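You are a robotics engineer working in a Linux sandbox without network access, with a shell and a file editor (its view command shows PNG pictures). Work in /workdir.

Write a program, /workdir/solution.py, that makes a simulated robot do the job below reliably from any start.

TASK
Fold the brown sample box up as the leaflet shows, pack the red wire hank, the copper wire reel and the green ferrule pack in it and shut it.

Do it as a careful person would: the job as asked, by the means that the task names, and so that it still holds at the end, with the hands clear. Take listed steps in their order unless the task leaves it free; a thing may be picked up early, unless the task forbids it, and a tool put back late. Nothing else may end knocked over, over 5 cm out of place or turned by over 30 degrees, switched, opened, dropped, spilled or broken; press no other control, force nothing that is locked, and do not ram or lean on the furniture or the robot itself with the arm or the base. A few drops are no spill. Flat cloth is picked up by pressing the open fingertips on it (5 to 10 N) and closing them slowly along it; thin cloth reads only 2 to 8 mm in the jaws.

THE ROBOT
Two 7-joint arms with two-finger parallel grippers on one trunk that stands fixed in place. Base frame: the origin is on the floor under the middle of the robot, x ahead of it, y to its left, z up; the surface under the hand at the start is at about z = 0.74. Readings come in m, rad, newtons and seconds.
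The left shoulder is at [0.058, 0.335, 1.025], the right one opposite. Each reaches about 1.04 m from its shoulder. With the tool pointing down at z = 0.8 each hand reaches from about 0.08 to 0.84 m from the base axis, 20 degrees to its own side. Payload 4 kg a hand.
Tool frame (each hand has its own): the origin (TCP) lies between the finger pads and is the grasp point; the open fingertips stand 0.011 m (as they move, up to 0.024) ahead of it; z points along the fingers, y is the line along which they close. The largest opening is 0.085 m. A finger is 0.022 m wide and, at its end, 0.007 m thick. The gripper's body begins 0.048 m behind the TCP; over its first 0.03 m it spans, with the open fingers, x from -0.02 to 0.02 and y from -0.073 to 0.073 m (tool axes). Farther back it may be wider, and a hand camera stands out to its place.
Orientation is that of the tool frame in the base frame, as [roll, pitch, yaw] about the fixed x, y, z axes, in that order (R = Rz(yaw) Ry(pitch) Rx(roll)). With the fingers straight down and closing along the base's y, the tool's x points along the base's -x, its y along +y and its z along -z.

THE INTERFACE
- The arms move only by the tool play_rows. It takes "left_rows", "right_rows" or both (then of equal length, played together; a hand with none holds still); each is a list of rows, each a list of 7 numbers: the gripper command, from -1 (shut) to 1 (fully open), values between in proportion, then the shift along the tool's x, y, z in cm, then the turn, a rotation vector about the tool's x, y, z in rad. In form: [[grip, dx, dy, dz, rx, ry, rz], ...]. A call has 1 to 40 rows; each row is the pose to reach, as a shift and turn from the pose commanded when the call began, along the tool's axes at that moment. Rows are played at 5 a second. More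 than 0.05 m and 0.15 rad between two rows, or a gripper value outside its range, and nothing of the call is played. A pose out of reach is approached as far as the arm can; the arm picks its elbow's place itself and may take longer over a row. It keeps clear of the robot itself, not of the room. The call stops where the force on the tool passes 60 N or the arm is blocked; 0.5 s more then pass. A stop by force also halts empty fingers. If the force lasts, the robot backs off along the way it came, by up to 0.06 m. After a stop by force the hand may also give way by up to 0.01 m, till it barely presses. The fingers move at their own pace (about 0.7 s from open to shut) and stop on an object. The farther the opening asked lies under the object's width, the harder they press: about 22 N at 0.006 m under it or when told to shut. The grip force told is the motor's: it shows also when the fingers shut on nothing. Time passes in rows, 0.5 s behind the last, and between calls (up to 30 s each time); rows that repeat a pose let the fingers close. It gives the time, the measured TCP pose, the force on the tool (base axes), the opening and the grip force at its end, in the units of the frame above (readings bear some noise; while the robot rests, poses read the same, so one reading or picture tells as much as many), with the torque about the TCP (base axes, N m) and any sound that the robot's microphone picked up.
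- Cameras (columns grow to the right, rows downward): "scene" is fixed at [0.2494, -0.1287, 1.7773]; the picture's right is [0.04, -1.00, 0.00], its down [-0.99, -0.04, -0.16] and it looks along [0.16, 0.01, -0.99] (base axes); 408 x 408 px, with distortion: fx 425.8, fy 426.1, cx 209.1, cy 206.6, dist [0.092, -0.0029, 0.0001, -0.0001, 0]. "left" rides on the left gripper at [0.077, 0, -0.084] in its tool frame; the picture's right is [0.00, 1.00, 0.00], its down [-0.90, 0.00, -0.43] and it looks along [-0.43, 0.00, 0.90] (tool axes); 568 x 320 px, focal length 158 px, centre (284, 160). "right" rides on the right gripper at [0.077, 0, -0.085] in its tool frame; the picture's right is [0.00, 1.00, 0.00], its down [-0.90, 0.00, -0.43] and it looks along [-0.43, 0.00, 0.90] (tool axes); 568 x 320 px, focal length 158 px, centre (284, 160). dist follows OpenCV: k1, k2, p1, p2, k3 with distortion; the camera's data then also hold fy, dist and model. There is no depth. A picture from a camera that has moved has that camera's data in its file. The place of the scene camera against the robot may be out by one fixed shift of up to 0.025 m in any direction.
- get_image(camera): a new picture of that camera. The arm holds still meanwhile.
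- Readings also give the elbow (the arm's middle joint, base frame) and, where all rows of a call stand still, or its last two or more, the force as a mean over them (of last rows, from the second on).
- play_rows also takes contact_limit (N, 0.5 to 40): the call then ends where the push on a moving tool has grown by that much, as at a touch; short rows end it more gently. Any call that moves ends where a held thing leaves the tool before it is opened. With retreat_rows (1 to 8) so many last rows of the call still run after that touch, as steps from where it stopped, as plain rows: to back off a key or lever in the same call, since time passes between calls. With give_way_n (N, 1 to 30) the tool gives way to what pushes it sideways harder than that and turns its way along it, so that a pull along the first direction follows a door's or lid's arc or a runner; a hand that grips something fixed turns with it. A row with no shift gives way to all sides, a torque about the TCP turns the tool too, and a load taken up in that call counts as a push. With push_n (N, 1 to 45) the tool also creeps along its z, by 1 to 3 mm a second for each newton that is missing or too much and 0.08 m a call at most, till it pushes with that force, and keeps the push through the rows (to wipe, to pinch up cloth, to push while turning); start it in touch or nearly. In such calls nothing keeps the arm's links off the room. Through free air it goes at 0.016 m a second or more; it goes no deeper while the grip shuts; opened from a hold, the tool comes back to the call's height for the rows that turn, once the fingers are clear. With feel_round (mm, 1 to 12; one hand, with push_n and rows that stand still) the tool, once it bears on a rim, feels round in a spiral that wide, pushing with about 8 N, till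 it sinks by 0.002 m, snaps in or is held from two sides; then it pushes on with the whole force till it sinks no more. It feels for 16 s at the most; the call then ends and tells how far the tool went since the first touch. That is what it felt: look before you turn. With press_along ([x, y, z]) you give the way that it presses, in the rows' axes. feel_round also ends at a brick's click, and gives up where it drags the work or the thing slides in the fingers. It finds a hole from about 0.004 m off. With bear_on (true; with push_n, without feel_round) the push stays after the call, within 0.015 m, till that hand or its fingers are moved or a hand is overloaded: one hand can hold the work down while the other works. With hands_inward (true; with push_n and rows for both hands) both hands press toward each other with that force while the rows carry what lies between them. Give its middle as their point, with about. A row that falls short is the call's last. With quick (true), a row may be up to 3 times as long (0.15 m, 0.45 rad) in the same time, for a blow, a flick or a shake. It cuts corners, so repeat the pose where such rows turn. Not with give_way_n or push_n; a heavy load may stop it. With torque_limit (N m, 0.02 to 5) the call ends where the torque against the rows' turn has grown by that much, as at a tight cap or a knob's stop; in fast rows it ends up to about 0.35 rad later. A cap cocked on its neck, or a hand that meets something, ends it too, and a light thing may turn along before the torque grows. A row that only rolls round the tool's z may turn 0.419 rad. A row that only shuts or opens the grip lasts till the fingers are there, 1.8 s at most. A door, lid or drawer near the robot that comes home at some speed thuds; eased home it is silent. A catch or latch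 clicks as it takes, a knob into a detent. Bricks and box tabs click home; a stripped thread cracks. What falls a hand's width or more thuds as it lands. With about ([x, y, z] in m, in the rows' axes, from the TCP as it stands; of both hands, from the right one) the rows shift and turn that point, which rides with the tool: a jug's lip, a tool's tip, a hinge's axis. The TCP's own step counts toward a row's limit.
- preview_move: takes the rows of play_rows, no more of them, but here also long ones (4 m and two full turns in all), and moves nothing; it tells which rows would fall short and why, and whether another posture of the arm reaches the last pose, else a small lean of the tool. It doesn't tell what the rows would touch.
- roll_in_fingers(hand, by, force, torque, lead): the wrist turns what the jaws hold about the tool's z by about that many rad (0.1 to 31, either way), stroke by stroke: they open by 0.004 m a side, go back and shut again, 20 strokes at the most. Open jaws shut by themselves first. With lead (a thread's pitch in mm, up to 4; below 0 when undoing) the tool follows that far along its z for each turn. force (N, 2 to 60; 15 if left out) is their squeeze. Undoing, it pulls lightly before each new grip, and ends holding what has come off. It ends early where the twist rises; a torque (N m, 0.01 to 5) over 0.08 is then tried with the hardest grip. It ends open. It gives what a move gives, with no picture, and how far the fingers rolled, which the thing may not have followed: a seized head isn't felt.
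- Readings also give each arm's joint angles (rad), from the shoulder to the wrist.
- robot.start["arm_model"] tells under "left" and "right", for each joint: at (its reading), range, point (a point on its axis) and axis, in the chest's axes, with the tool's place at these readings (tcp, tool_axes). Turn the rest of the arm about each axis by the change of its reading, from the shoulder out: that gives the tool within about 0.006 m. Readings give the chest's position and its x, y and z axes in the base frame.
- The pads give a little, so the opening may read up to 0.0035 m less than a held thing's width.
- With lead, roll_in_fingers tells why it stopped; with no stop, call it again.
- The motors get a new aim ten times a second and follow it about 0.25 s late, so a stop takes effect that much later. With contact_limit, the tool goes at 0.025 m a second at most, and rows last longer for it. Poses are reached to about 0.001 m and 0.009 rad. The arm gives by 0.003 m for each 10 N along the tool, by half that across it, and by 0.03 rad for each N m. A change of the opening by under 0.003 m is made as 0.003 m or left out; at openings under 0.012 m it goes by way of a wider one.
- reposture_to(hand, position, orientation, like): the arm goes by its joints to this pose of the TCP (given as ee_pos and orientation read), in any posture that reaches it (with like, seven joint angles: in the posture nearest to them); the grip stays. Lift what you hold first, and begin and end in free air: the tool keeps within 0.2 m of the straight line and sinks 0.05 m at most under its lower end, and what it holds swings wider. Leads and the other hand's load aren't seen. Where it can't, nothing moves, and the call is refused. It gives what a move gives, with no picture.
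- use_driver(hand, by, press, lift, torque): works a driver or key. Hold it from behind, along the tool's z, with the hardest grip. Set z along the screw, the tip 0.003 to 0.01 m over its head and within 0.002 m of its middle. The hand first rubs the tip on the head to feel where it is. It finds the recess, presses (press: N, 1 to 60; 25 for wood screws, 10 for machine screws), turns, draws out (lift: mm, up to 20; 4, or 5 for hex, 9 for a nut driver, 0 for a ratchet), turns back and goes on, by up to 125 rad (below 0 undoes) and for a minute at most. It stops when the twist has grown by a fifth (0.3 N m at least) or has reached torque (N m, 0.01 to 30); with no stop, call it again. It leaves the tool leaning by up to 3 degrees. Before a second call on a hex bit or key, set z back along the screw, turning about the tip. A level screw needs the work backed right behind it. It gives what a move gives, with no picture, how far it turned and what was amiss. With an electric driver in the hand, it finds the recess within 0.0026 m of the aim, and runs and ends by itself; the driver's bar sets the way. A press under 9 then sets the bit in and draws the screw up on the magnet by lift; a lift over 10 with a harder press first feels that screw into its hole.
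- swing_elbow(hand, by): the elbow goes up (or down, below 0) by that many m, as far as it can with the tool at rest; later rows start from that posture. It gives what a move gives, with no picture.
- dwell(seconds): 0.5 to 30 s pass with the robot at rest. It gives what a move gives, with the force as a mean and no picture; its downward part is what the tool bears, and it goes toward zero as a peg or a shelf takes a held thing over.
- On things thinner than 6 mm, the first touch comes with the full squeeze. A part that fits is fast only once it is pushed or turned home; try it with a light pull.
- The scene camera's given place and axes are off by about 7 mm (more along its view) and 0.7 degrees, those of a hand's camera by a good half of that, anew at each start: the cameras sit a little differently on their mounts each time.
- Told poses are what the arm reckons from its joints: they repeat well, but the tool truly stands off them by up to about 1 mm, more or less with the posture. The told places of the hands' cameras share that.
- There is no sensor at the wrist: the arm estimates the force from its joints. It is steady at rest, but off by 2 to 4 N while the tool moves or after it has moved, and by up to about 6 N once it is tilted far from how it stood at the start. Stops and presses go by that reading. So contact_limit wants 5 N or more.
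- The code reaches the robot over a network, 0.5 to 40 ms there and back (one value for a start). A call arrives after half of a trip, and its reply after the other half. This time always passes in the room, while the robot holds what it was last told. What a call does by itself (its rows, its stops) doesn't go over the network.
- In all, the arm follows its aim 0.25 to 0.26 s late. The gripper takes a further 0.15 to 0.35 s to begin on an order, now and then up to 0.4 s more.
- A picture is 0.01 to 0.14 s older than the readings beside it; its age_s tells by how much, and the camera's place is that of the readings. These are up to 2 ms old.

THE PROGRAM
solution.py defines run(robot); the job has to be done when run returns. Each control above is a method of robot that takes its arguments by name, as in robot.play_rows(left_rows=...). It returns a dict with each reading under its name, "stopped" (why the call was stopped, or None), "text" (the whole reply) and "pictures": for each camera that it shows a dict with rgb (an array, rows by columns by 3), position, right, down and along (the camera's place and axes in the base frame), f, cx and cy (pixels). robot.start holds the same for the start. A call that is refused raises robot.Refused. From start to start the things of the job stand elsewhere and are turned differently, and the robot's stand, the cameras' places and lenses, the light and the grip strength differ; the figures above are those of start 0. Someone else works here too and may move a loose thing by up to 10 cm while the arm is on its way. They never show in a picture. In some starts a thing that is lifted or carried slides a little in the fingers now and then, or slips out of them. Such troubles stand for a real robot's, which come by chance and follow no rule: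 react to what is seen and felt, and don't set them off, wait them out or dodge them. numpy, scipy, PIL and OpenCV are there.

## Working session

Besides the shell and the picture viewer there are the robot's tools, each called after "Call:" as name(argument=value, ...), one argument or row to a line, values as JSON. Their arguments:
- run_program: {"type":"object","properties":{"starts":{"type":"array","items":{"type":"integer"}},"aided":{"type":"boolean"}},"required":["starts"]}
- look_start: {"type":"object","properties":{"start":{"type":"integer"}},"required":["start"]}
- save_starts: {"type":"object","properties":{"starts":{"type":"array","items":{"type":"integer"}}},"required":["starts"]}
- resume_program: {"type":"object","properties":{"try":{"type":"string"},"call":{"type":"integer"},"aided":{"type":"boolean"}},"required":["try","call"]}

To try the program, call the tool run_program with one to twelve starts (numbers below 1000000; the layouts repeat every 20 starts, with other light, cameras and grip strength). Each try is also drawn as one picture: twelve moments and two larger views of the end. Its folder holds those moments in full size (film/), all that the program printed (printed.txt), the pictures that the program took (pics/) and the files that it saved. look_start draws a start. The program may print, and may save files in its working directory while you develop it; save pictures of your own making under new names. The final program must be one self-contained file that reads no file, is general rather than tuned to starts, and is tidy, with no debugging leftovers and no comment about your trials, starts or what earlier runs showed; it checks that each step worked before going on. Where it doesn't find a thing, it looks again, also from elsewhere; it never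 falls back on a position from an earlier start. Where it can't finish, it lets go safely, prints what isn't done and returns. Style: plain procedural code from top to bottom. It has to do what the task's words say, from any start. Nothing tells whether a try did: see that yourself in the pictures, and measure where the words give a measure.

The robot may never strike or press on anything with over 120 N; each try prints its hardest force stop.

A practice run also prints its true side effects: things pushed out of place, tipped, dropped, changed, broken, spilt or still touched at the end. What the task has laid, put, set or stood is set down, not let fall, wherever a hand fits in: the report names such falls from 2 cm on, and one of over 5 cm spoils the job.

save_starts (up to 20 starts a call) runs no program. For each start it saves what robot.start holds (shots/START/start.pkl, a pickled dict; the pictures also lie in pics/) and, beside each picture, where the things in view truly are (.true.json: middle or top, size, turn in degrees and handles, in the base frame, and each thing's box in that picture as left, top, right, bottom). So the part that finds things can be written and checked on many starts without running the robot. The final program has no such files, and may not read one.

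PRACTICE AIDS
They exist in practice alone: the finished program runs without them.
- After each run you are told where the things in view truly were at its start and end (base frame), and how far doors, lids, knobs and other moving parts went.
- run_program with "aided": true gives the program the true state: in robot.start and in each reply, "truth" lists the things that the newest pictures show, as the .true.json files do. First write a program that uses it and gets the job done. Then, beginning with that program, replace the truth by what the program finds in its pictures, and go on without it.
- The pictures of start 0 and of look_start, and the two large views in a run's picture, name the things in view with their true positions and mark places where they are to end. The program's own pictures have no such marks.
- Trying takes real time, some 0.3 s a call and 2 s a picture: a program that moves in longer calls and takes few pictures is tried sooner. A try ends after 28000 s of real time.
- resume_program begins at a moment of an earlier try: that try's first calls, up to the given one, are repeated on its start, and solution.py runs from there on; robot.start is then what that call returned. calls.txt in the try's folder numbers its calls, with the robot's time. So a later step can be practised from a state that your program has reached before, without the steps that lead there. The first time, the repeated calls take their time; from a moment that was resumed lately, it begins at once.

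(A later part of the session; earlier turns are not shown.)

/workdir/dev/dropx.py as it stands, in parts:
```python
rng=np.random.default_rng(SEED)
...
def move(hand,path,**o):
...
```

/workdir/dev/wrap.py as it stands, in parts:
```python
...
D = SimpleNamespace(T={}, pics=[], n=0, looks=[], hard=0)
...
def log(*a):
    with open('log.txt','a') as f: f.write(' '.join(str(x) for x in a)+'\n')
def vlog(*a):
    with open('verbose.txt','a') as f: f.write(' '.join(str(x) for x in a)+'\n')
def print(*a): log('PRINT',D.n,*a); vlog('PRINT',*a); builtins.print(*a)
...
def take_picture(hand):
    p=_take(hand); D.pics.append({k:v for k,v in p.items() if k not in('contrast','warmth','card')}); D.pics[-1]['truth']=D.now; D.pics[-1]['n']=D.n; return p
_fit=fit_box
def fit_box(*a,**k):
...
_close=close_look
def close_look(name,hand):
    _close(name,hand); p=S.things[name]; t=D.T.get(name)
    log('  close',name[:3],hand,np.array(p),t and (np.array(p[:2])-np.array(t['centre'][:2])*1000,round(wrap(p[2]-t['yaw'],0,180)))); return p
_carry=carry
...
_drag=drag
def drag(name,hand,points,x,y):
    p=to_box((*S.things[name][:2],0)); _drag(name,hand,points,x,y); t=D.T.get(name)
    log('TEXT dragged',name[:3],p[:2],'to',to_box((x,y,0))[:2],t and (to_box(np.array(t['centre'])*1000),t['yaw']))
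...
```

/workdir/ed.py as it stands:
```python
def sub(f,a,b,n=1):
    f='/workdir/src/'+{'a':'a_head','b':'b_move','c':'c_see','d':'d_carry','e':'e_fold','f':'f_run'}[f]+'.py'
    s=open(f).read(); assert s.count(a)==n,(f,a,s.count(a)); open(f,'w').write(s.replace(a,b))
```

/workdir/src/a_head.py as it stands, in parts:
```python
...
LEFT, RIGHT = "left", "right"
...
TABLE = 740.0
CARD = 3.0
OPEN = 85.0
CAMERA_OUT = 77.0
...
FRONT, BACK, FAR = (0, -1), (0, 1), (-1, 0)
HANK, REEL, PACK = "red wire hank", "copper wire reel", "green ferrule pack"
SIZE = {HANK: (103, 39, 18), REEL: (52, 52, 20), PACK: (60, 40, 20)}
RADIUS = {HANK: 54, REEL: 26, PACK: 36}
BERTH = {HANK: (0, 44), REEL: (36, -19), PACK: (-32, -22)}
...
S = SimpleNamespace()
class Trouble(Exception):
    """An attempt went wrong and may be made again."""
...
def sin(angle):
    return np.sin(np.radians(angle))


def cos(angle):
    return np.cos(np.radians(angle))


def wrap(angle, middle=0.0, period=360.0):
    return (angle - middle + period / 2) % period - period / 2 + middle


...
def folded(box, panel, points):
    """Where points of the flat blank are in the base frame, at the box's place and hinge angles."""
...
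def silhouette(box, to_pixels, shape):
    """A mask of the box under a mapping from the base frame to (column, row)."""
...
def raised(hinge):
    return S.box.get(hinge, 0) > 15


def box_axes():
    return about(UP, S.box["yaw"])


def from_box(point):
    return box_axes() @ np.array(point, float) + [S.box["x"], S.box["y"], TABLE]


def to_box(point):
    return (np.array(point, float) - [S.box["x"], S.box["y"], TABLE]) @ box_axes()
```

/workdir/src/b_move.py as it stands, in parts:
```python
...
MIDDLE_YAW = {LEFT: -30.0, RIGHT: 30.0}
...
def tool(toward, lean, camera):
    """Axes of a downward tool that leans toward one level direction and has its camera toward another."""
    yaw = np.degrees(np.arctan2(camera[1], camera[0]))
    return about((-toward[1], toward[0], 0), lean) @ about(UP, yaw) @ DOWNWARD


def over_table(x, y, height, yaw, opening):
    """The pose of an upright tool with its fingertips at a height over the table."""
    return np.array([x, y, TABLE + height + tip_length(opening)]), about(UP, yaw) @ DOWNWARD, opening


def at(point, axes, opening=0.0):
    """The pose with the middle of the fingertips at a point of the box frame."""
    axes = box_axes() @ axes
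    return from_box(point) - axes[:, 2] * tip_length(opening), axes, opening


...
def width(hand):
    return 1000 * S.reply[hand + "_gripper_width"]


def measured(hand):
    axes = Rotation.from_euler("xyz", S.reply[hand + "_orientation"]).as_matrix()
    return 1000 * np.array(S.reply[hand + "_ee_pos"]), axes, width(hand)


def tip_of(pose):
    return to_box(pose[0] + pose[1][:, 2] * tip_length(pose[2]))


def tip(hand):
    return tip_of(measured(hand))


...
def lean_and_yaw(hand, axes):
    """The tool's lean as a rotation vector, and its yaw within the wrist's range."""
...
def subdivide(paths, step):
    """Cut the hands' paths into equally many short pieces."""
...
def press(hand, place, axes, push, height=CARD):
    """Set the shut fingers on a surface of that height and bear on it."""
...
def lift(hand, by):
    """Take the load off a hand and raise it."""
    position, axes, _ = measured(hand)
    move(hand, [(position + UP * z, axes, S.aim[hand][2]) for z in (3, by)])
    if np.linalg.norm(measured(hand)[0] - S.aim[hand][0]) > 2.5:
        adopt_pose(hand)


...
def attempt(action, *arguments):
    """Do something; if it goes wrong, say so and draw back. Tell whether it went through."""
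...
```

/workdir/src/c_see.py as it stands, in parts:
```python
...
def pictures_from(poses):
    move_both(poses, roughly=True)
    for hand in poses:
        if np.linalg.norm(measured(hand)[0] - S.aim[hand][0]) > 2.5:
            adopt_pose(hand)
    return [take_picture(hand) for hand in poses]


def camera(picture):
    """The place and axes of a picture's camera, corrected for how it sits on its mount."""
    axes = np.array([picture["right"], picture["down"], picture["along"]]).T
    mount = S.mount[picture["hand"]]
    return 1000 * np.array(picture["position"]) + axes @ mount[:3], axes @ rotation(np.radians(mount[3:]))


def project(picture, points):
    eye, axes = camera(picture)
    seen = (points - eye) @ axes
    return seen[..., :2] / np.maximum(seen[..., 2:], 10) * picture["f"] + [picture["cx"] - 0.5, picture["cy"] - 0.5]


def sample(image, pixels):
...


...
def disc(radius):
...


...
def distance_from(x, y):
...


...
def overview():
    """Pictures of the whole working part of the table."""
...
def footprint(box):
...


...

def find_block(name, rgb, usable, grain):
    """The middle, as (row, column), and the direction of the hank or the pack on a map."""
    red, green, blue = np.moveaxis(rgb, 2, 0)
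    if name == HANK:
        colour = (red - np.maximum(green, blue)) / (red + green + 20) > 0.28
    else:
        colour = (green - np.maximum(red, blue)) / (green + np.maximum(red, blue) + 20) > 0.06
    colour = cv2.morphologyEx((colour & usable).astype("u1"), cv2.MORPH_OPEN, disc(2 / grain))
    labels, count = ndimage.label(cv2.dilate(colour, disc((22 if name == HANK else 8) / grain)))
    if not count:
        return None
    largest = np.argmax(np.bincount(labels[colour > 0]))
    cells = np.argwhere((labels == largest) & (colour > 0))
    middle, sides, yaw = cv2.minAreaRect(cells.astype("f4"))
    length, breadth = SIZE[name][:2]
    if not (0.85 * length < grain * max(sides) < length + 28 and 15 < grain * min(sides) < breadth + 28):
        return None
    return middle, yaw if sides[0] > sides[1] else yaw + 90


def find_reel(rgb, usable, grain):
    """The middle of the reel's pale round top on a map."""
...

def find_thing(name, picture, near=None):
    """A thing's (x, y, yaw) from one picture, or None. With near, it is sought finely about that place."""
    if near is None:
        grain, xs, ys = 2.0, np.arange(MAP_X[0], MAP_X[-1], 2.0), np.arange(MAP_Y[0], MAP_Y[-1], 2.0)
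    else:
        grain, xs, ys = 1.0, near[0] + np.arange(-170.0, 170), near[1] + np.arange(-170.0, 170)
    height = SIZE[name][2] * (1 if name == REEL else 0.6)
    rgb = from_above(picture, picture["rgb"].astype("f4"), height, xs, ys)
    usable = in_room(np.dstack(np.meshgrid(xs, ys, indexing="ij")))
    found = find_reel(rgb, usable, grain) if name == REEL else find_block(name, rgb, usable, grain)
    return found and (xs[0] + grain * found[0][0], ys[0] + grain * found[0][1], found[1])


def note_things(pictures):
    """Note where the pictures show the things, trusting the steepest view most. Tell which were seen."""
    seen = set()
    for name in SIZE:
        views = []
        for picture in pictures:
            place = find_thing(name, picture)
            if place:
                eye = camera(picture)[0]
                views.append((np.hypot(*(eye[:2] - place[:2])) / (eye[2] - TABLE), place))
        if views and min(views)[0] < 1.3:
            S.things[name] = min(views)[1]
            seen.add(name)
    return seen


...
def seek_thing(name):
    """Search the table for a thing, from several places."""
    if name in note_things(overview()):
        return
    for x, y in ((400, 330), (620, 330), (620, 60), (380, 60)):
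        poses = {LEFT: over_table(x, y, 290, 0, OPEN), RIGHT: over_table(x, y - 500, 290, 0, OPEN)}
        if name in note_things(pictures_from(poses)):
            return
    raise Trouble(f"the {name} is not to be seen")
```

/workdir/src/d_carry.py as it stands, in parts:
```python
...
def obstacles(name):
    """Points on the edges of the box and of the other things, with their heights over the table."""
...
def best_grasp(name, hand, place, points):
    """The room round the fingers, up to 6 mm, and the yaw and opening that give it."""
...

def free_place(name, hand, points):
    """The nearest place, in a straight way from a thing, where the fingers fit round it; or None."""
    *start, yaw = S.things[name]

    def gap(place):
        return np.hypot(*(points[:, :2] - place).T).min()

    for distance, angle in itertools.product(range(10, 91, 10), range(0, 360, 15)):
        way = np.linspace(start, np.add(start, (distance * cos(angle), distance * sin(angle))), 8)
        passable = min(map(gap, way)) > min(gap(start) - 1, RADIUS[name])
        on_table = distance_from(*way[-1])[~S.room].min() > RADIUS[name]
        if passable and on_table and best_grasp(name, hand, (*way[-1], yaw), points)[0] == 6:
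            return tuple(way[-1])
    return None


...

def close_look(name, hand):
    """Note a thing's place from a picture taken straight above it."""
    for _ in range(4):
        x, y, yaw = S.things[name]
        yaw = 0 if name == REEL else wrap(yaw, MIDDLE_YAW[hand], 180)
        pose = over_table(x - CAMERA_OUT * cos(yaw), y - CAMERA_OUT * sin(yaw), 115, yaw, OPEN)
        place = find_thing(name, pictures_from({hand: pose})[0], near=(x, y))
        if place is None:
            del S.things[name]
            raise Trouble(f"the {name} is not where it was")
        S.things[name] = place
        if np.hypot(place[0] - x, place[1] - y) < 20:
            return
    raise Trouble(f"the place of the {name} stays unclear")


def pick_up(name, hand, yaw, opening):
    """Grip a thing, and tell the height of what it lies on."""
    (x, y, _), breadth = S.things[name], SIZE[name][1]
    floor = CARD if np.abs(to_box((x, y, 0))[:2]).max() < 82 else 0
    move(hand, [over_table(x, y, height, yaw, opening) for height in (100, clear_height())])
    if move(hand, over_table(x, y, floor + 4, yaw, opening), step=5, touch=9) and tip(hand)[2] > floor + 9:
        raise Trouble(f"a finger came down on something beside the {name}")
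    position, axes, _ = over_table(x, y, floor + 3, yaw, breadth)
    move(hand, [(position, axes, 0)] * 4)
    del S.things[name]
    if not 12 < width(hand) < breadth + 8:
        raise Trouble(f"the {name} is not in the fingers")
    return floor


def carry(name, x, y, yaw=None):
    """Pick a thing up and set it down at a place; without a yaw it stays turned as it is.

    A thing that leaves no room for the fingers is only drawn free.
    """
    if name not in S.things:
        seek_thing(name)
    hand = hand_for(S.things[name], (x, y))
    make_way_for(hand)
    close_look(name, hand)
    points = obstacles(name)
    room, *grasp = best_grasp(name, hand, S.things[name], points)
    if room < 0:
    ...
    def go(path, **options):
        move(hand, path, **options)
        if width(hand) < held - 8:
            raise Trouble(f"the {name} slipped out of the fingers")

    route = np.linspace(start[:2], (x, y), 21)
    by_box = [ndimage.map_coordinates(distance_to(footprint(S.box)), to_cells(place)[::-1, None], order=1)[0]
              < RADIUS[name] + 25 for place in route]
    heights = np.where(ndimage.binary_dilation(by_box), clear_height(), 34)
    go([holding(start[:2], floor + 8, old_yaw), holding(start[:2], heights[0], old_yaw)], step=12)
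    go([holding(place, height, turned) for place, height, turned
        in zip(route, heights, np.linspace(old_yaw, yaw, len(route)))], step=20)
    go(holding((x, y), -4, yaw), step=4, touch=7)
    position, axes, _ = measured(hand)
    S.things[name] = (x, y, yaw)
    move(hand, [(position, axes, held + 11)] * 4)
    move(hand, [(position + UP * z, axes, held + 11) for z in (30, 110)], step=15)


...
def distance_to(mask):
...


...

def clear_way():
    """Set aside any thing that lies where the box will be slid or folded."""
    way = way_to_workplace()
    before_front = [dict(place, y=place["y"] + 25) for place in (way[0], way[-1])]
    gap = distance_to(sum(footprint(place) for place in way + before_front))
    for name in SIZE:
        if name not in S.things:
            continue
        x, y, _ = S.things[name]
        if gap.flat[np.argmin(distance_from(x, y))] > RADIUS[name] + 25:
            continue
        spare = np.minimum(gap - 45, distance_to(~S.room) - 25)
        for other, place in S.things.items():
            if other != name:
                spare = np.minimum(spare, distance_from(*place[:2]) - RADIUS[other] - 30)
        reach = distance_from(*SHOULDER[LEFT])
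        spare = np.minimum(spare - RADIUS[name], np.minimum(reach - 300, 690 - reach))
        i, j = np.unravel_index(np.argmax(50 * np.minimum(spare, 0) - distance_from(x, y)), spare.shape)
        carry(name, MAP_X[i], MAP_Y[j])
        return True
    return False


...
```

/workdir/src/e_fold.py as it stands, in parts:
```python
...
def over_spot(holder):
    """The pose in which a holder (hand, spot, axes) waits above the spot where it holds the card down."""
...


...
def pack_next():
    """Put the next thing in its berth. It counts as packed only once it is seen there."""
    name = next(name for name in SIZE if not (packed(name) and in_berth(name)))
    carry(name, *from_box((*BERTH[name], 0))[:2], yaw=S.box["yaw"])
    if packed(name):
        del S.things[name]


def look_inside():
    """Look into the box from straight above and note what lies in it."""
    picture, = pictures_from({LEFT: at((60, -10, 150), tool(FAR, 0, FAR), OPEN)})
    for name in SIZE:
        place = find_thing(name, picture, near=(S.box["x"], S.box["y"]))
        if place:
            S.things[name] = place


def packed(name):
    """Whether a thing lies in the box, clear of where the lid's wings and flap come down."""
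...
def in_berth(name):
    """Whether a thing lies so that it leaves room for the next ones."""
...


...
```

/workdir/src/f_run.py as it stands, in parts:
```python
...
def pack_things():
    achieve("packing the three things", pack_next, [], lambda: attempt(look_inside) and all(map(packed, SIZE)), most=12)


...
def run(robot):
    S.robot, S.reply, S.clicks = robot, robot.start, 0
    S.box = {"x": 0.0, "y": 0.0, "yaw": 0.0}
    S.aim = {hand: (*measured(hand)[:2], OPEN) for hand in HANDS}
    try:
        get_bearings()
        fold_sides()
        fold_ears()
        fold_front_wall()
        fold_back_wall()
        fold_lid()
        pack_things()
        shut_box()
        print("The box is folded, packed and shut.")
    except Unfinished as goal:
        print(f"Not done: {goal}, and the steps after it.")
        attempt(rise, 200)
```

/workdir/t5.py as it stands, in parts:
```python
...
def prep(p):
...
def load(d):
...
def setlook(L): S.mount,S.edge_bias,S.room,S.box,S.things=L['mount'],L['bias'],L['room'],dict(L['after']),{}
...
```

View /workdir/v.png

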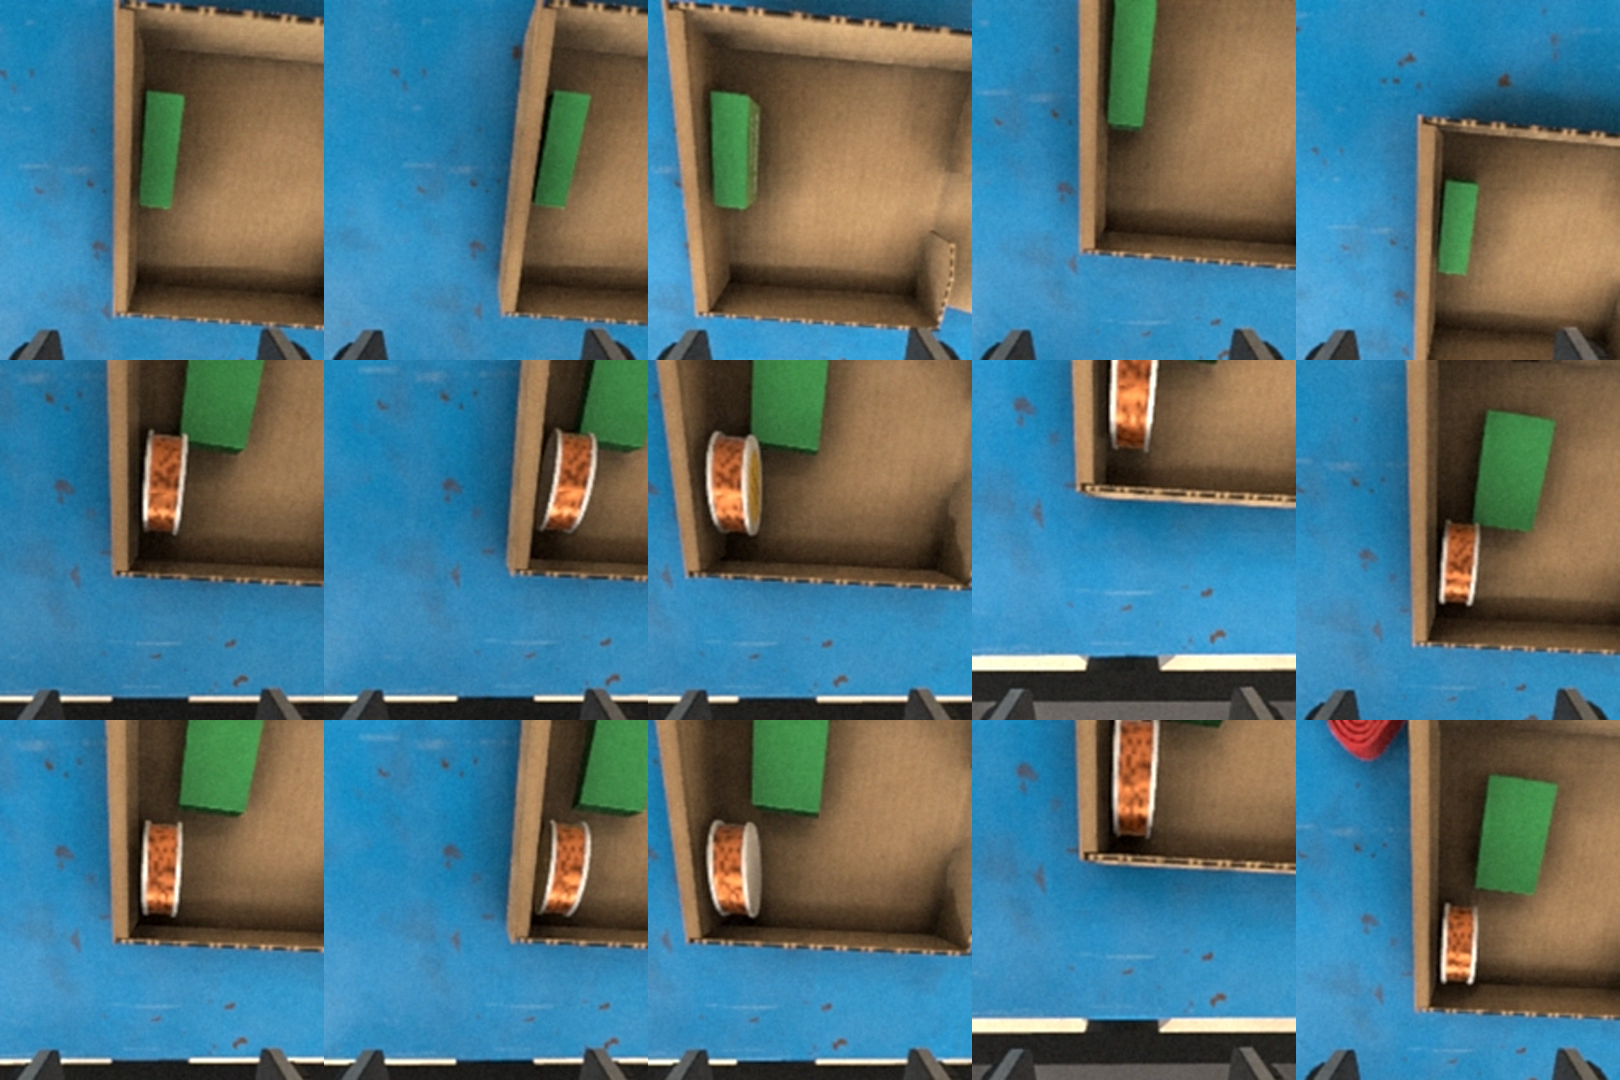

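```bash
cd /workdir && cat > t10.py <<'E'
from t5 import *
def feats(px):
    r,g,b=px.astype(float).T; return np.c_[(r-np.maximum(g,b))/(r+g+20),(g-b)/(g+b+20),(r-b)/(r+b+20),r/255]
pc=lambda f:' | '.join(' '.join(f'{v:.2f}' for v in np.percentile(c,(1,10,50,90,99))) for c in f.T)
pics,looks=load('057_40')
for L in looks:
    if L['tag']=='drop' and L['pics'][0] in (142,173,66):
        setlook(L); p=pics[L['pics'][0]]; t=L['T'][L['name']]; c=np.array(t['centre'])*1000
        g=np.array([(u,v,np.sqrt(23**2-u*u) if L['name']==REEL else 5) for u in range(-18,19) for v in range(-5,6)],float)@box_axes().T+c
        print(L['name'][:3],pc(feats(sample(p['rgb'],project(p,g)[None])[0])))
        m=cv2.erode(silhouette(S.box,lambda q:project(p,q),p['card'].shape),disc(4))>0; print('card',pc(feats(p['rgb'][m&(p['warmth']>0.1)])))
import os
for d in sorted(glob.glob('runs/05[12]_*')):
    pics,looks=load(os.path.basename(d).replace('start','')); L=looks[5]; setlook(L); s=d[5:]
    for p in pics[slice(*L['pics'])][:2]:
        m=cv2.erode(silhouette(S.box,lambda q:project(p,q),p['card'].shape),disc(4))>0; f=feats(p['rgb'][m&(p['warmth']>0.1)])
        s+=' | '+' '.join(f'{a:.2f}/{b:.2f}' for a,b in np.percentile(f,(50,98),axis=0).T[:3])
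    print(s)
E
python3 t10.py
```

```text
red 0.00 0.00 0.01 0.01 0.24 | 0.03 0.04 0.04 0.05 0.05 | 0.03 0.04 0.05 0.06 0.27 | 0.80 0.99 1.00 1.00 1.00
card 0.05 0.10 0.11 0.12 0.15 | 0.12 0.14 0.16 0.18 0.22 | 0.19 0.25 0.26 0.30 0.33 | 0.19 0.32 0.67 0.78 0.84
cop 0.19 0.25 0.29 0.31 0.33 | 0.22 0.25 0.28 0.33 0.37 | 0.40 0.47 0.52 0.58 0.62 | 0.46 0.52 0.66 0.85 1.00
card 0.06 0.10 0.11 0.13 0.28 | 0.12 0.14 0.16 0.19 0.29 | 0.20 0.25 0.27 0.30 0.52 | 0.09 0.24 0.56 0.64 0.70
cop 0.17 0.24 0.29 0.31 0.33 | 0.21 0.24 0.28 0.32 0.39 | 0.37 0.46 0.52 0.58 0.63 | 0.51 0.60 0.74 0.92 1.00
card 0.06 0.10 0.11 0.13 0.28 | 0.12 0.15 0.16 0.18 0.28 | 0.20 0.25 0.27 0.30 0.51 | 0.13 0.27 0.64 0.73 0.77
051_start30 | 0.10/0.12 0.16/0.18 0.25/0.29 | 0.10/0.12 0.15/0.16 0.25/0.27
051_start31 | 0.08/0.10 0.15/0.17 0.22/0.26 | 0.07/0.09 0.14/0.15 0.21/0.24
051_start32 | 0.10/0.12 0.15/0.17 0.25/0.28 | 0.10/0.12 0.16/0.17 0.25/0.28
051_start33 | 0.12/0.13 0.17/0.18 0.28/0.29 | 0.10/0.11 0.16/0.17 0.25/0.26
051_start35 | 0.09/0.09 0.16/0.17 0.24/0.26 | 0.09/0.10 0.16/0.17 0.25/0.27
051_start36 | 0.10/0.12 0.14/0.17 0.23/0.28 | 0.09/0.11 0.14/0.16 0.22/0.26
051_start37 | 0.11/0.14 0.18/0.21 0.29/0.33 | 0.11/0.13 0.19/0.21 0.29/0.33
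051_start38 | 0.07/0.08 0.14/0.15 0.20/0.22 | 0.07/0.08 0.14/0.16 0.21/0.23
052_start40 | 0.10/0.11 0.16/0.17 0.25/0.27 | 0.08/0.09 0.15/0.16 0.22/0.24
052_start42 | 0.11/0.14 0.18/0.22 0.29/0.35 | 0.09/0.12 0.17/0.20 0.26/0.31
052_start43 | 0.10/0.11 0.17/0.18 0.26/0.28 | 0.12/0.13 0.19/0.20 0.30/0.31
052_start44 | 0.09/0.10 0.14/0.15 0.23/0.24 | 0.12/0.13 0.16/0.17 0.27/0.29
052_start45 | 0.08/0.09 0.14/0.15 0.21/0.23 | 0.08/0.09 0.14/0.15 0.22/0.23
052_start46 | 0.11/0.12 0.18/0.21 0.29/0.32 | 0.10/0.11 0.16/0.18 0.26/0.28
052_start47 | 0.09/0.11 0.13/0.17 0.22/0.27 | 0.09/0.11 0.14/0.16 0.23/0.27
052_start48 | 0.07/0.10 0.16/0.18 0.23/0.27 | 0.10/0.12 0.17/0.19 0.27/0.29
052_start53 | 0.12/0.13 0.18/0.19 0.29/0.30 | 0.08/0.09 0.16/0.17 0.24/0.25
052_start54 | 0.11/0.12 0.16/0.17 0.27/0.28 | 0.09/0.10 0.14/0.15 0.23/0.25
052_start59 | 0.09/0.11 0.13/0.17 0.22/0.27 | 0.09/0.11 0.15/0.19 0.24/0.29
052_start61 | 0.09/0.10 0.17/0.18 0.26/0.27 | 0.07/0.08 0.16/0.17 0.22/0.24
```

```bash
cd /workdir && cp -r src src_057 && cat > p1.py <<'E'
from ed import sub
sub('c','''def find_block(name, rgb, usable, grain):
    """The middle, as (row, column), and the direction of the hank or the pack on a map."""
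    red, green, blue = np.moveaxis(rgb, 2, 0)
    if name == HANK:
        colour = (red - np.maximum(green, blue)) / (red + green + 20) > 0.28
    else:
        colour = (green - np.maximum(red, blue)) / (green + np.maximum(red, blue) + 20) > 0.06
    colour = cv2.morphologyEx((colour & usable).astype("u1"), cv2.MORPH_OPEN, disc(2 / grain))
''','''def has_colour_of(name, rgb):
    red, green, blue = np.moveaxis(rgb, 2, 0)
    if name == PACK:
        return (green - np.maximum(red, blue)) / (green + np.maximum(red, blue) + 20) > 0.06
    redness = (red - np.maximum(green, blue)) / (red + green + 20)
    yellowish = (green - blue) / (green + blue + 20) > 0.17
    return (redness > 0.28) & ~yellowish if name == HANK else (redness > 0.18) & yellowish


def find_patch(name, rgb, usable, grain, upset):
    """The middle, as (row, column), and the direction of the patch of a thing's colour on a map."""
    colour = cv2.morphologyEx((has_colour_of(name, rgb) & usable).astype("u1"), cv2.MORPH_OPEN, disc(2 / grain))
''')
sub('c','''    length, breadth = SIZE[name][:2]
    if not (0.85 * length < grain * max(sides) < length + 28 and 15 < grain * min(sides) < breadth + 28):
        return None
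''','''    size, seen = np.array(SIZE[name][:2]), grain * np.array([max(sides), min(sides)])
    least, most = ((28, 9), size + 55) if upset else ((0.85 * size[0], 15), size + 28)
    if (seen <= least).any() or (seen >= most).any():
        return None
''')
sub('c','''def find_thing(name, picture, near=None):
    """A thing's (x, y, yaw) from one picture, or None. With near, it is sought finely about that place."""
''','''def find_thing(name, picture, near=None, upset=False):
    """A thing's (x, y, yaw) from one picture, or None.

    With near, it is sought finely about that place. With upset, it may stand on edge, lean or be partly hidden.
    """
''')
sub('c','''    height = SIZE[name][2] * (1 if name == REEL else 0.6)
''','''    height = 35 if upset else SIZE[name][2] * (1 if name == REEL else 0.6)
''')
sub('c','''    found = find_reel(rgb, usable, grain) if name == REEL else find_block(name, rgb, usable, grain)
''','''    found = find_reel(rgb, usable, grain) if name == REEL and not upset else find_patch(name, rgb, usable, grain, upset)
''')
sub('c','''def note_things(pictures):
    """Note where the pictures show the things, trusting the steepest view most. Tell which were seen."""
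    seen = set()
    for name in SIZE:
        views = []
        for picture in pictures:
            place = find_thing(name, picture)
            if place:
                eye = camera(picture)[0]
                views.append((np.hypot(*(eye[:2] - place[:2])) / (eye[2] - TABLE), place))
        if views and min(views)[0] < 1.3:
            S.things[name] = min(views)[1]
            seen.add(name)
    return seen
''','''def note_thing(name, pictures, upset=False):
    """Note where the pictures show a thing, trusting the steepest view most. Tell whether it was seen."""
    views = [(1.3, ())]
    for picture in pictures:
        place = find_thing(name, picture, upset=upset)
        if place:
            eye = camera(picture)[0]
            views.append((np.hypot(*(eye[:2] - place[:2])) / (eye[2] - TABLE), place))
    place = min(views)[1]
    if place:
        S.things[name] = place
    return bool(place)


def note_things(pictures):
    for name in SIZE:
        note_thing(name, pictures)
''')
sub('c','''    if name in note_things(overview()):
        return
    for x, y in ((400, 330), (620, 330), (620, 60), (380, 60)):
        poses = {LEFT: over_table(x, y, 290, 0, OPEN), RIGHT: over_table(x, y - 500, 290, 0, OPEN)}
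        if name in note_things(pictures_from(poses)):
            return
    raise Trouble(f"the {name} is not to be seen")
''','''    pictures = overview()
    for x, y in ((400, 330), (620, 330), (620, 60), (380, 60)):
        if note_thing(name, pictures):
            return
        pictures += pictures_from({LEFT: over_table(x, y, 290, 0, OPEN), RIGHT: over_table(x, y - 500, 290, 0, OPEN)})
    if not (note_thing(name, pictures) or note_thing(name, pictures, upset=True)):
        raise Trouble(f"the {name} is not to be seen")
''')

import re
s=open('src/d_carry.py').read()
a,b=s.index('def free_place('),s.index('def pick_up(')
s=s[:a]+'''def gap(points, place):
    return np.hypot(*(points[:, :2] - place).T).min(initial=999)


def free_place(name, hand, points):
    """The nearest place, in a straight way from a thing, where the fingers fit round it; or None."""
    *start, yaw = S.things[name]
    for distance, angle in itertools.product(range(10, 91, 10), range(0, 360, 15)):
        way = np.linspace(start, np.add(start, (distance * cos(angle), distance * sin(angle))), 8)
        passable = min(gap(points, place) for place in way) > min(gap(points, start) - 1, RADIUS[name])
        on_table = distance_from(*way[-1])[~S.room].min() > RADIUS[name]
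        if passable and on_table and best_grasp(name, hand, (*way[-1], yaw), points)[0] == 6:
            return way[-1]
    return None


def place_beside(name, points):
    """The freer one of the two places to which a thing on edge can be tipped."""
    x, y, yaw = S.things[name]
    return max((np.array([x - by * sin(yaw), y + by * cos(yaw)]) for by in (35, -35)), key=lambda end: gap(points, end))


def drag(name, hand, end):
    """Draw a thing to a place under the shut fingertips. If it lies in the box, the right hand holds that still."""
    *start, turned = S.things[name]
    lead, yaw = 6 * (end - start) / np.linalg.norm(end - start), 90 if hand == LEFT else -90
    u, v, _ = to_box((*start, 0))
    move(hand, [over_table(*(start + lead), height, yaw, 0) for height in (115, 95)])
    if hand == LEFT and raised("back") and max(abs(u), abs(v)) < 72:
        holder = (RIGHT, (-np.copysign(82, u), 45), tool(BACK, 12, BACK))
        move(RIGHT, over_spot(holder))
        press(*holder, 12, height=55)
    S.fallen, S.failed_grasps = None, 0
    if not move(hand, over_table(*(start + lead), 10, yaw, 0), step=5, touch=7):
        raise Trouble(f"the {name} is not under the fingers")
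    height = tip(hand)[2] - 2
    move(hand, [over_table(*(place + lead), height, yaw, 0) for place in (start, start, end)], step=6)
    S.things[name] = (*end, turned)
    lift(hand, 100)


def close_look(name, hand):
    """Note a thing's place from a picture taken straight above it. Tell whether it lies flat and free."""
    for _ in range(4):
        x, y, yaw = S.things[name]
        yaw = 0 if name == REEL else wrap(yaw, MIDDLE_YAW[hand], 180)
        picture, = pictures_from({hand: over_table(x - CAMERA_OUT * cos(yaw), y - CAMERA_OUT * sin(yaw), 115, yaw, OPEN)})
        flat = find_thing(name, picture, (x, y))
        place = flat or find_thing(name, picture, (x, y), upset=True)
        if place is None:
            del S.things[name]
            seek_thing(name)
            raise Trouble(f"the {name} is not where it was")
        S.things[name] = place
        if np.hypot(place[0] - x, place[1] - y) < 20:
            return bool(flat)
    raise Trouble(f"the place of the {name} stays unclear")


'''+s[b:]
open('src/d_carry.py','w').write(s)
sub('d','''    floor = CARD if np.abs(to_box((x, y, 0))[:2]).max() < 82 else 0
''','''    floor = CARD if np.abs(to_box((x, y, 0))[:2]).max() < 82 else 0
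    S.failed_grasps += 1
''')
sub('d','''    del S.things[name]
    if not 12 < width(hand) < breadth + 8:
        raise Trouble(f"the {name} is not in the fingers")
''','''    if not 12 < width(hand) < breadth + 8:
        raise Trouble(f"the {name} is not in the fingers")
    S.failed_grasps = 0
''')
sub('d','''    A thing that leaves no room for the fingers is only drawn free.
''','''    A thing that is upset, or leaves no room for the fingers, is only tipped over or drawn free.
''')
sub('d','''    close_look(name, hand)
    points = obstacles(name)
    room, *grasp = best_grasp(name, hand, S.things[name], points)
    if room < 0:
        drag(name, hand, points, *(free_place(name, hand, points) or (x, y)))
        return
''','''    flat = close_look(name, hand)
    points = obstacles(name)
    room, *grasp = best_grasp(name, hand, S.things[name], points)
    if room < 0 or not flat or S.failed_grasps > 1:
        end = free_place(name, hand, points) if flat and room < 0 else None
        drag(name, hand, place_beside(name, points) if end is None else end)
        return
''')
sub('d','''        move(hand, path, **options)
        if width(hand) < held - 8:
            raise Trouble(f"the {name} slipped out of the fingers")
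''','''        try:
            move(hand, path, **options)
        finally:
            S.things[name], S.fallen = (*measured(hand)[0][:2], lean_and_yaw(hand, measured(hand)[1])[1]), name
        if width(hand) < held - 8:
            raise Trouble(f"the {name} slipped out of the fingers")
''')
sub('d','''    S.things[name] = (x, y, yaw)
    move(hand, [(position, axes, held + 11)] * 4)
''','''    S.fallen = None
    move(hand, [(position, axes, held + 11)] * 4)
''')
sub('d','''def clear_way():
    """Set aside any thing that lies where the box will be slid or folded."""''','''def fallen_first():
    return sorted(SIZE, key=lambda name: name != S.fallen)


def clear_way():
    """Set aside a thing that has fallen, or that lies where the box will be slid or folded."""''')
sub('d','''    gap = distance_to(sum(footprint(place) for place in way + before_front))
    for name in SIZE:
''','''    from_way = distance_to(sum(footprint(place) for place in way + before_front))
    for name in fallen_first():
''')
sub('d','''        if gap.flat[np.argmin(distance_from(x, y))] > RADIUS[name] + 25:''','''        if name != S.fallen and from_way.flat[np.argmin(distance_from(x, y))] > RADIUS[name] + 25:''')
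sub('d','np.minimum(gap - 45,','np.minimum(from_way - 45,')
sub('e','''    """Put the next thing in its berth. It counts as packed only once it is seen there."""
    name = next(name for name in SIZE if not (packed(name) and in_berth(name)))
    carry(name, *from_box((*BERTH[name], 0))[:2], yaw=S.box["yaw"])
    if packed(name):
        del S.things[name]


def look_inside():
    """Look into the box from straight above and note what lies in it."""
    picture, = pictures_from({LEFT: at((60, -10, 150), tool(FAR, 0, FAR), OPEN)})
    for name in SIZE:
        place = find_thing(name, picture, near=(S.box["x"], S.box["y"]))
        if place:
            S.things[name] = place
''','''    """Put the next thing in its berth."""
    for name in fallen_first():
        if name == S.fallen or not (packed(name) and in_berth(name)):
            carry(name, *from_box((*BERTH[name], 0))[:2], yaw=S.box["yaw"])
            return


def look_inside():
    """Look into the box from straight above. A thing that is missed there is to be picked up again."""
    picture, = pictures_from({LEFT: at((60, -10, 150), tool(FAR, 0, FAR), OPEN)})
    for name in SIZE:
        place = find_thing(name, picture, near=(S.box["x"], S.box["y"]))
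        if place:
            S.things[name] = place
        elif packed(name):
            S.fallen = S.fallen or name


def all_packed():
    return attempt(look_inside) and not S.fallen and all(map(packed, SIZE))
''')
sub('f','lambda: attempt(look_inside) and all(map(packed, SIZE)), most=12','all_packed, most=16')
sub('f','''    S.robot, S.reply, S.clicks = robot, robot.start, 0
''','''    S.robot, S.reply = robot, robot.start
    S.clicks, S.fallen, S.failed_grasps = 0, None, 0
''')
E
python3 p1.py && python3 - <<'E'
import re
s=open('/workdir/dev/wrap.py').read()
s=s.replace("_close(name,hand); p=S.things[name]","fl=_close(name,hand); p=S.things[name]").replace("log('  close',name[:3],hand,","log('  close' if fl else 'TEXT upset',name[:3],hand,").replace("; return p\n_carry","; return fl\n_carry")
s=s.replace("def drag(name,hand,points,x,y):","def drag(name,hand,end):\n    x,y=end").replace("_drag(name,hand,points,x,y)","_drag(name,hand,end)")
open('/workdir/dev/wrap.py','w').write(s)
E
./mk && python3 t5.py 052_40 052_42 051_37 052_53 051_38; cat t7.py
```

```text
052_40 red 2 - - - 0 1 0 0 1 0 0 0 0 1 0 1 0 3 2 3
052_40 cop 1 1 - - - - - - - - - - - 4 5 5 3 4 1 1
052_40 gre 1 1 2 - - - - - - - - - - - - - - - - 3
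052_42 red 1 - - - - - - - - - - - - - 2 3 1 3 2
052_42 cop 1 - - - - - - - - - - - - - - - - 1 1
052_42 gre 1 - - - - - - - - - - - - - - - - - 2
051_37 red 0 - - - - - - - - - - - - - - 3 3 3
051_37 cop 2 - - - - - - - - - - - - - - - 2 1
051_37 gre 2 1 2 1 2 1 2 1 2 1 2 2 1 1 1 2 2 3
052_53 red 1 - - - 2 2 3 2 2 8 8 2 2 8 8 4 3 4 3 3 8 3 3 3 3 3 8 3
052_53 cop 2 1 - - 13 14 13 15 15 14 14 14 14 10 10 10 9 10 10 9 10 10 9 10 10 10 9 9
052_53 gre 1 - - - - - - - - - - - - 16 15 15 16 14 16 16 16 16 15 15 16 16 15 16
051_38 red 2 - - - - - - - - - - - - - - - - 1 0 1
051_38 cop 2 - 0 1 2 1 1 2 1 1 1 1 1 1 2 1 1 1 1 2
051_38 gre 6 10 8 - 1 2 1 1 2 1 1 1 1 1 1 2 2 1 2 1
# offline: survey + looks again with the present source
import sys,glob
from t5 import *
for d in sys.argv[1:]:
    pics,looks=load(d); L=looks[0]; P=pics[slice(*L['pics'])]; wide=P[:4]
    S.box={"x":450.,"y":0.,"yaw":180.}; S.mount,S.edge_bias={h:np.zeros(6) for h in HANDS},0.
    search_box(wide,np.arange(0,360,4),within=600); map_table(wide); a=S.room.sum(); q0=fit_box(wide,(16,10,6)); q1=fit_box(P,(16,10,6,3,2,2),calibrate=True); map_table(P)
    out=[f'{q0:.2f} {q1:.2f} room {a}/{S.room.sum()}',np.array([S.box[k]-L['after'][k] for k in('x','y','yaw')])]
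    for L in looks[1:]:
        setlook(L); out.append(f"{fit_box(pics[slice(*L['pics'])][-2:],(3,2)):.2f}"[1:])
    print(d,*out)
```

```bash
cd /workdir && cat > dev/dropy.py <<'E'

_move=move; D.todrop=set(); D.rng=None
def print(*a): log('PRINT',D.n,*a); vlog('PRINT',*a)
def tru(name):
    t=D.T[name]; return f"{name[:3]} {to_box(np.array(t['centre'])*1000).round()} yaw {wrap(t['yaw']-S.box['yaw'],0,180):.0f} tilt {t['tilt']}"
def move(hand,path,**o):
    import sys
    f=sys._getframe(1)
    if f.f_code.co_name=='go' and o.get('step')==20 and f.f_locals['name'] in D.todrop:
        name=f.f_locals['name']; D.todrop.discard(name); rng=D.rng
        fine=subdivide({hand:path},6)[hand]
        if rng.random()<0.22:
            other=rng.choice([k for k in SIZE if k!=name]); q=np.array(S.things[other][:2])+rng.normal(0,12,2); p=S.aim[hand]
            h=72 if np.abs(to_box((*q,0))[:2]).max()<150 else 34; z=p[0][2]-tip_of(p)[2]+3-2
            _move(hand,[(np.r_[p[0][:2],z+75],p[1],0),(np.r_[q,z+75],p[1],0),(np.r_[q,z+h],p[1],0)],step=25); how='on '+other[:3]
        else:
            lim=rng.uniform(45,100); k=next((i for i,p in enumerate(fine) if np.abs(to_box(p[0])[:2]).max()<lim),len(fine)-1)
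            _move(hand,fine[k%3:k+1:3],step=25); how=f'lim {lim:.0f}'
        p=S.aim[hand]; _move(hand,[(p[0],p[1],75)]*4); _move(hand,[(p[0],p[1],0)]*4); D.dropped=(name,how)
        raise Trouble('dev drop')
    return _move(hand,path,**o)
_li=look_inside
def look_inside():
    _li()
    if getattr(D,'dropped',0): log('DROP',D.n,D.dropped[1],tru(D.dropped[0])); D.dropped=None
_pack=pack_things
def pack_things():
    D.rng=rng=np.random.default_rng(int(abs(S.box['x'])*1000)); homes={k:S.things[k][:2] for k in SIZE}
    for i in range(3):
        D.todrop=set(SIZE); _pack(); D.todrop=set(); log('CYCLE done',D.n,*map(tru,SIZE))
        if i==2: break
        for name,u in zip(SIZE,rng.permutation([-100,0,90])):
            for k in range(3):
                attempt(carry,name,*from_box((u+rng.normal(0,5),-200,0))[:2],S.box['yaw']+90)
                if not packed(name) and not S.fallen and to_box((*S.things[name][:2],0))[1]<-150: break
        attempt(look_at_box)
E
./mk x=dropy
```

```text
(no output)
```

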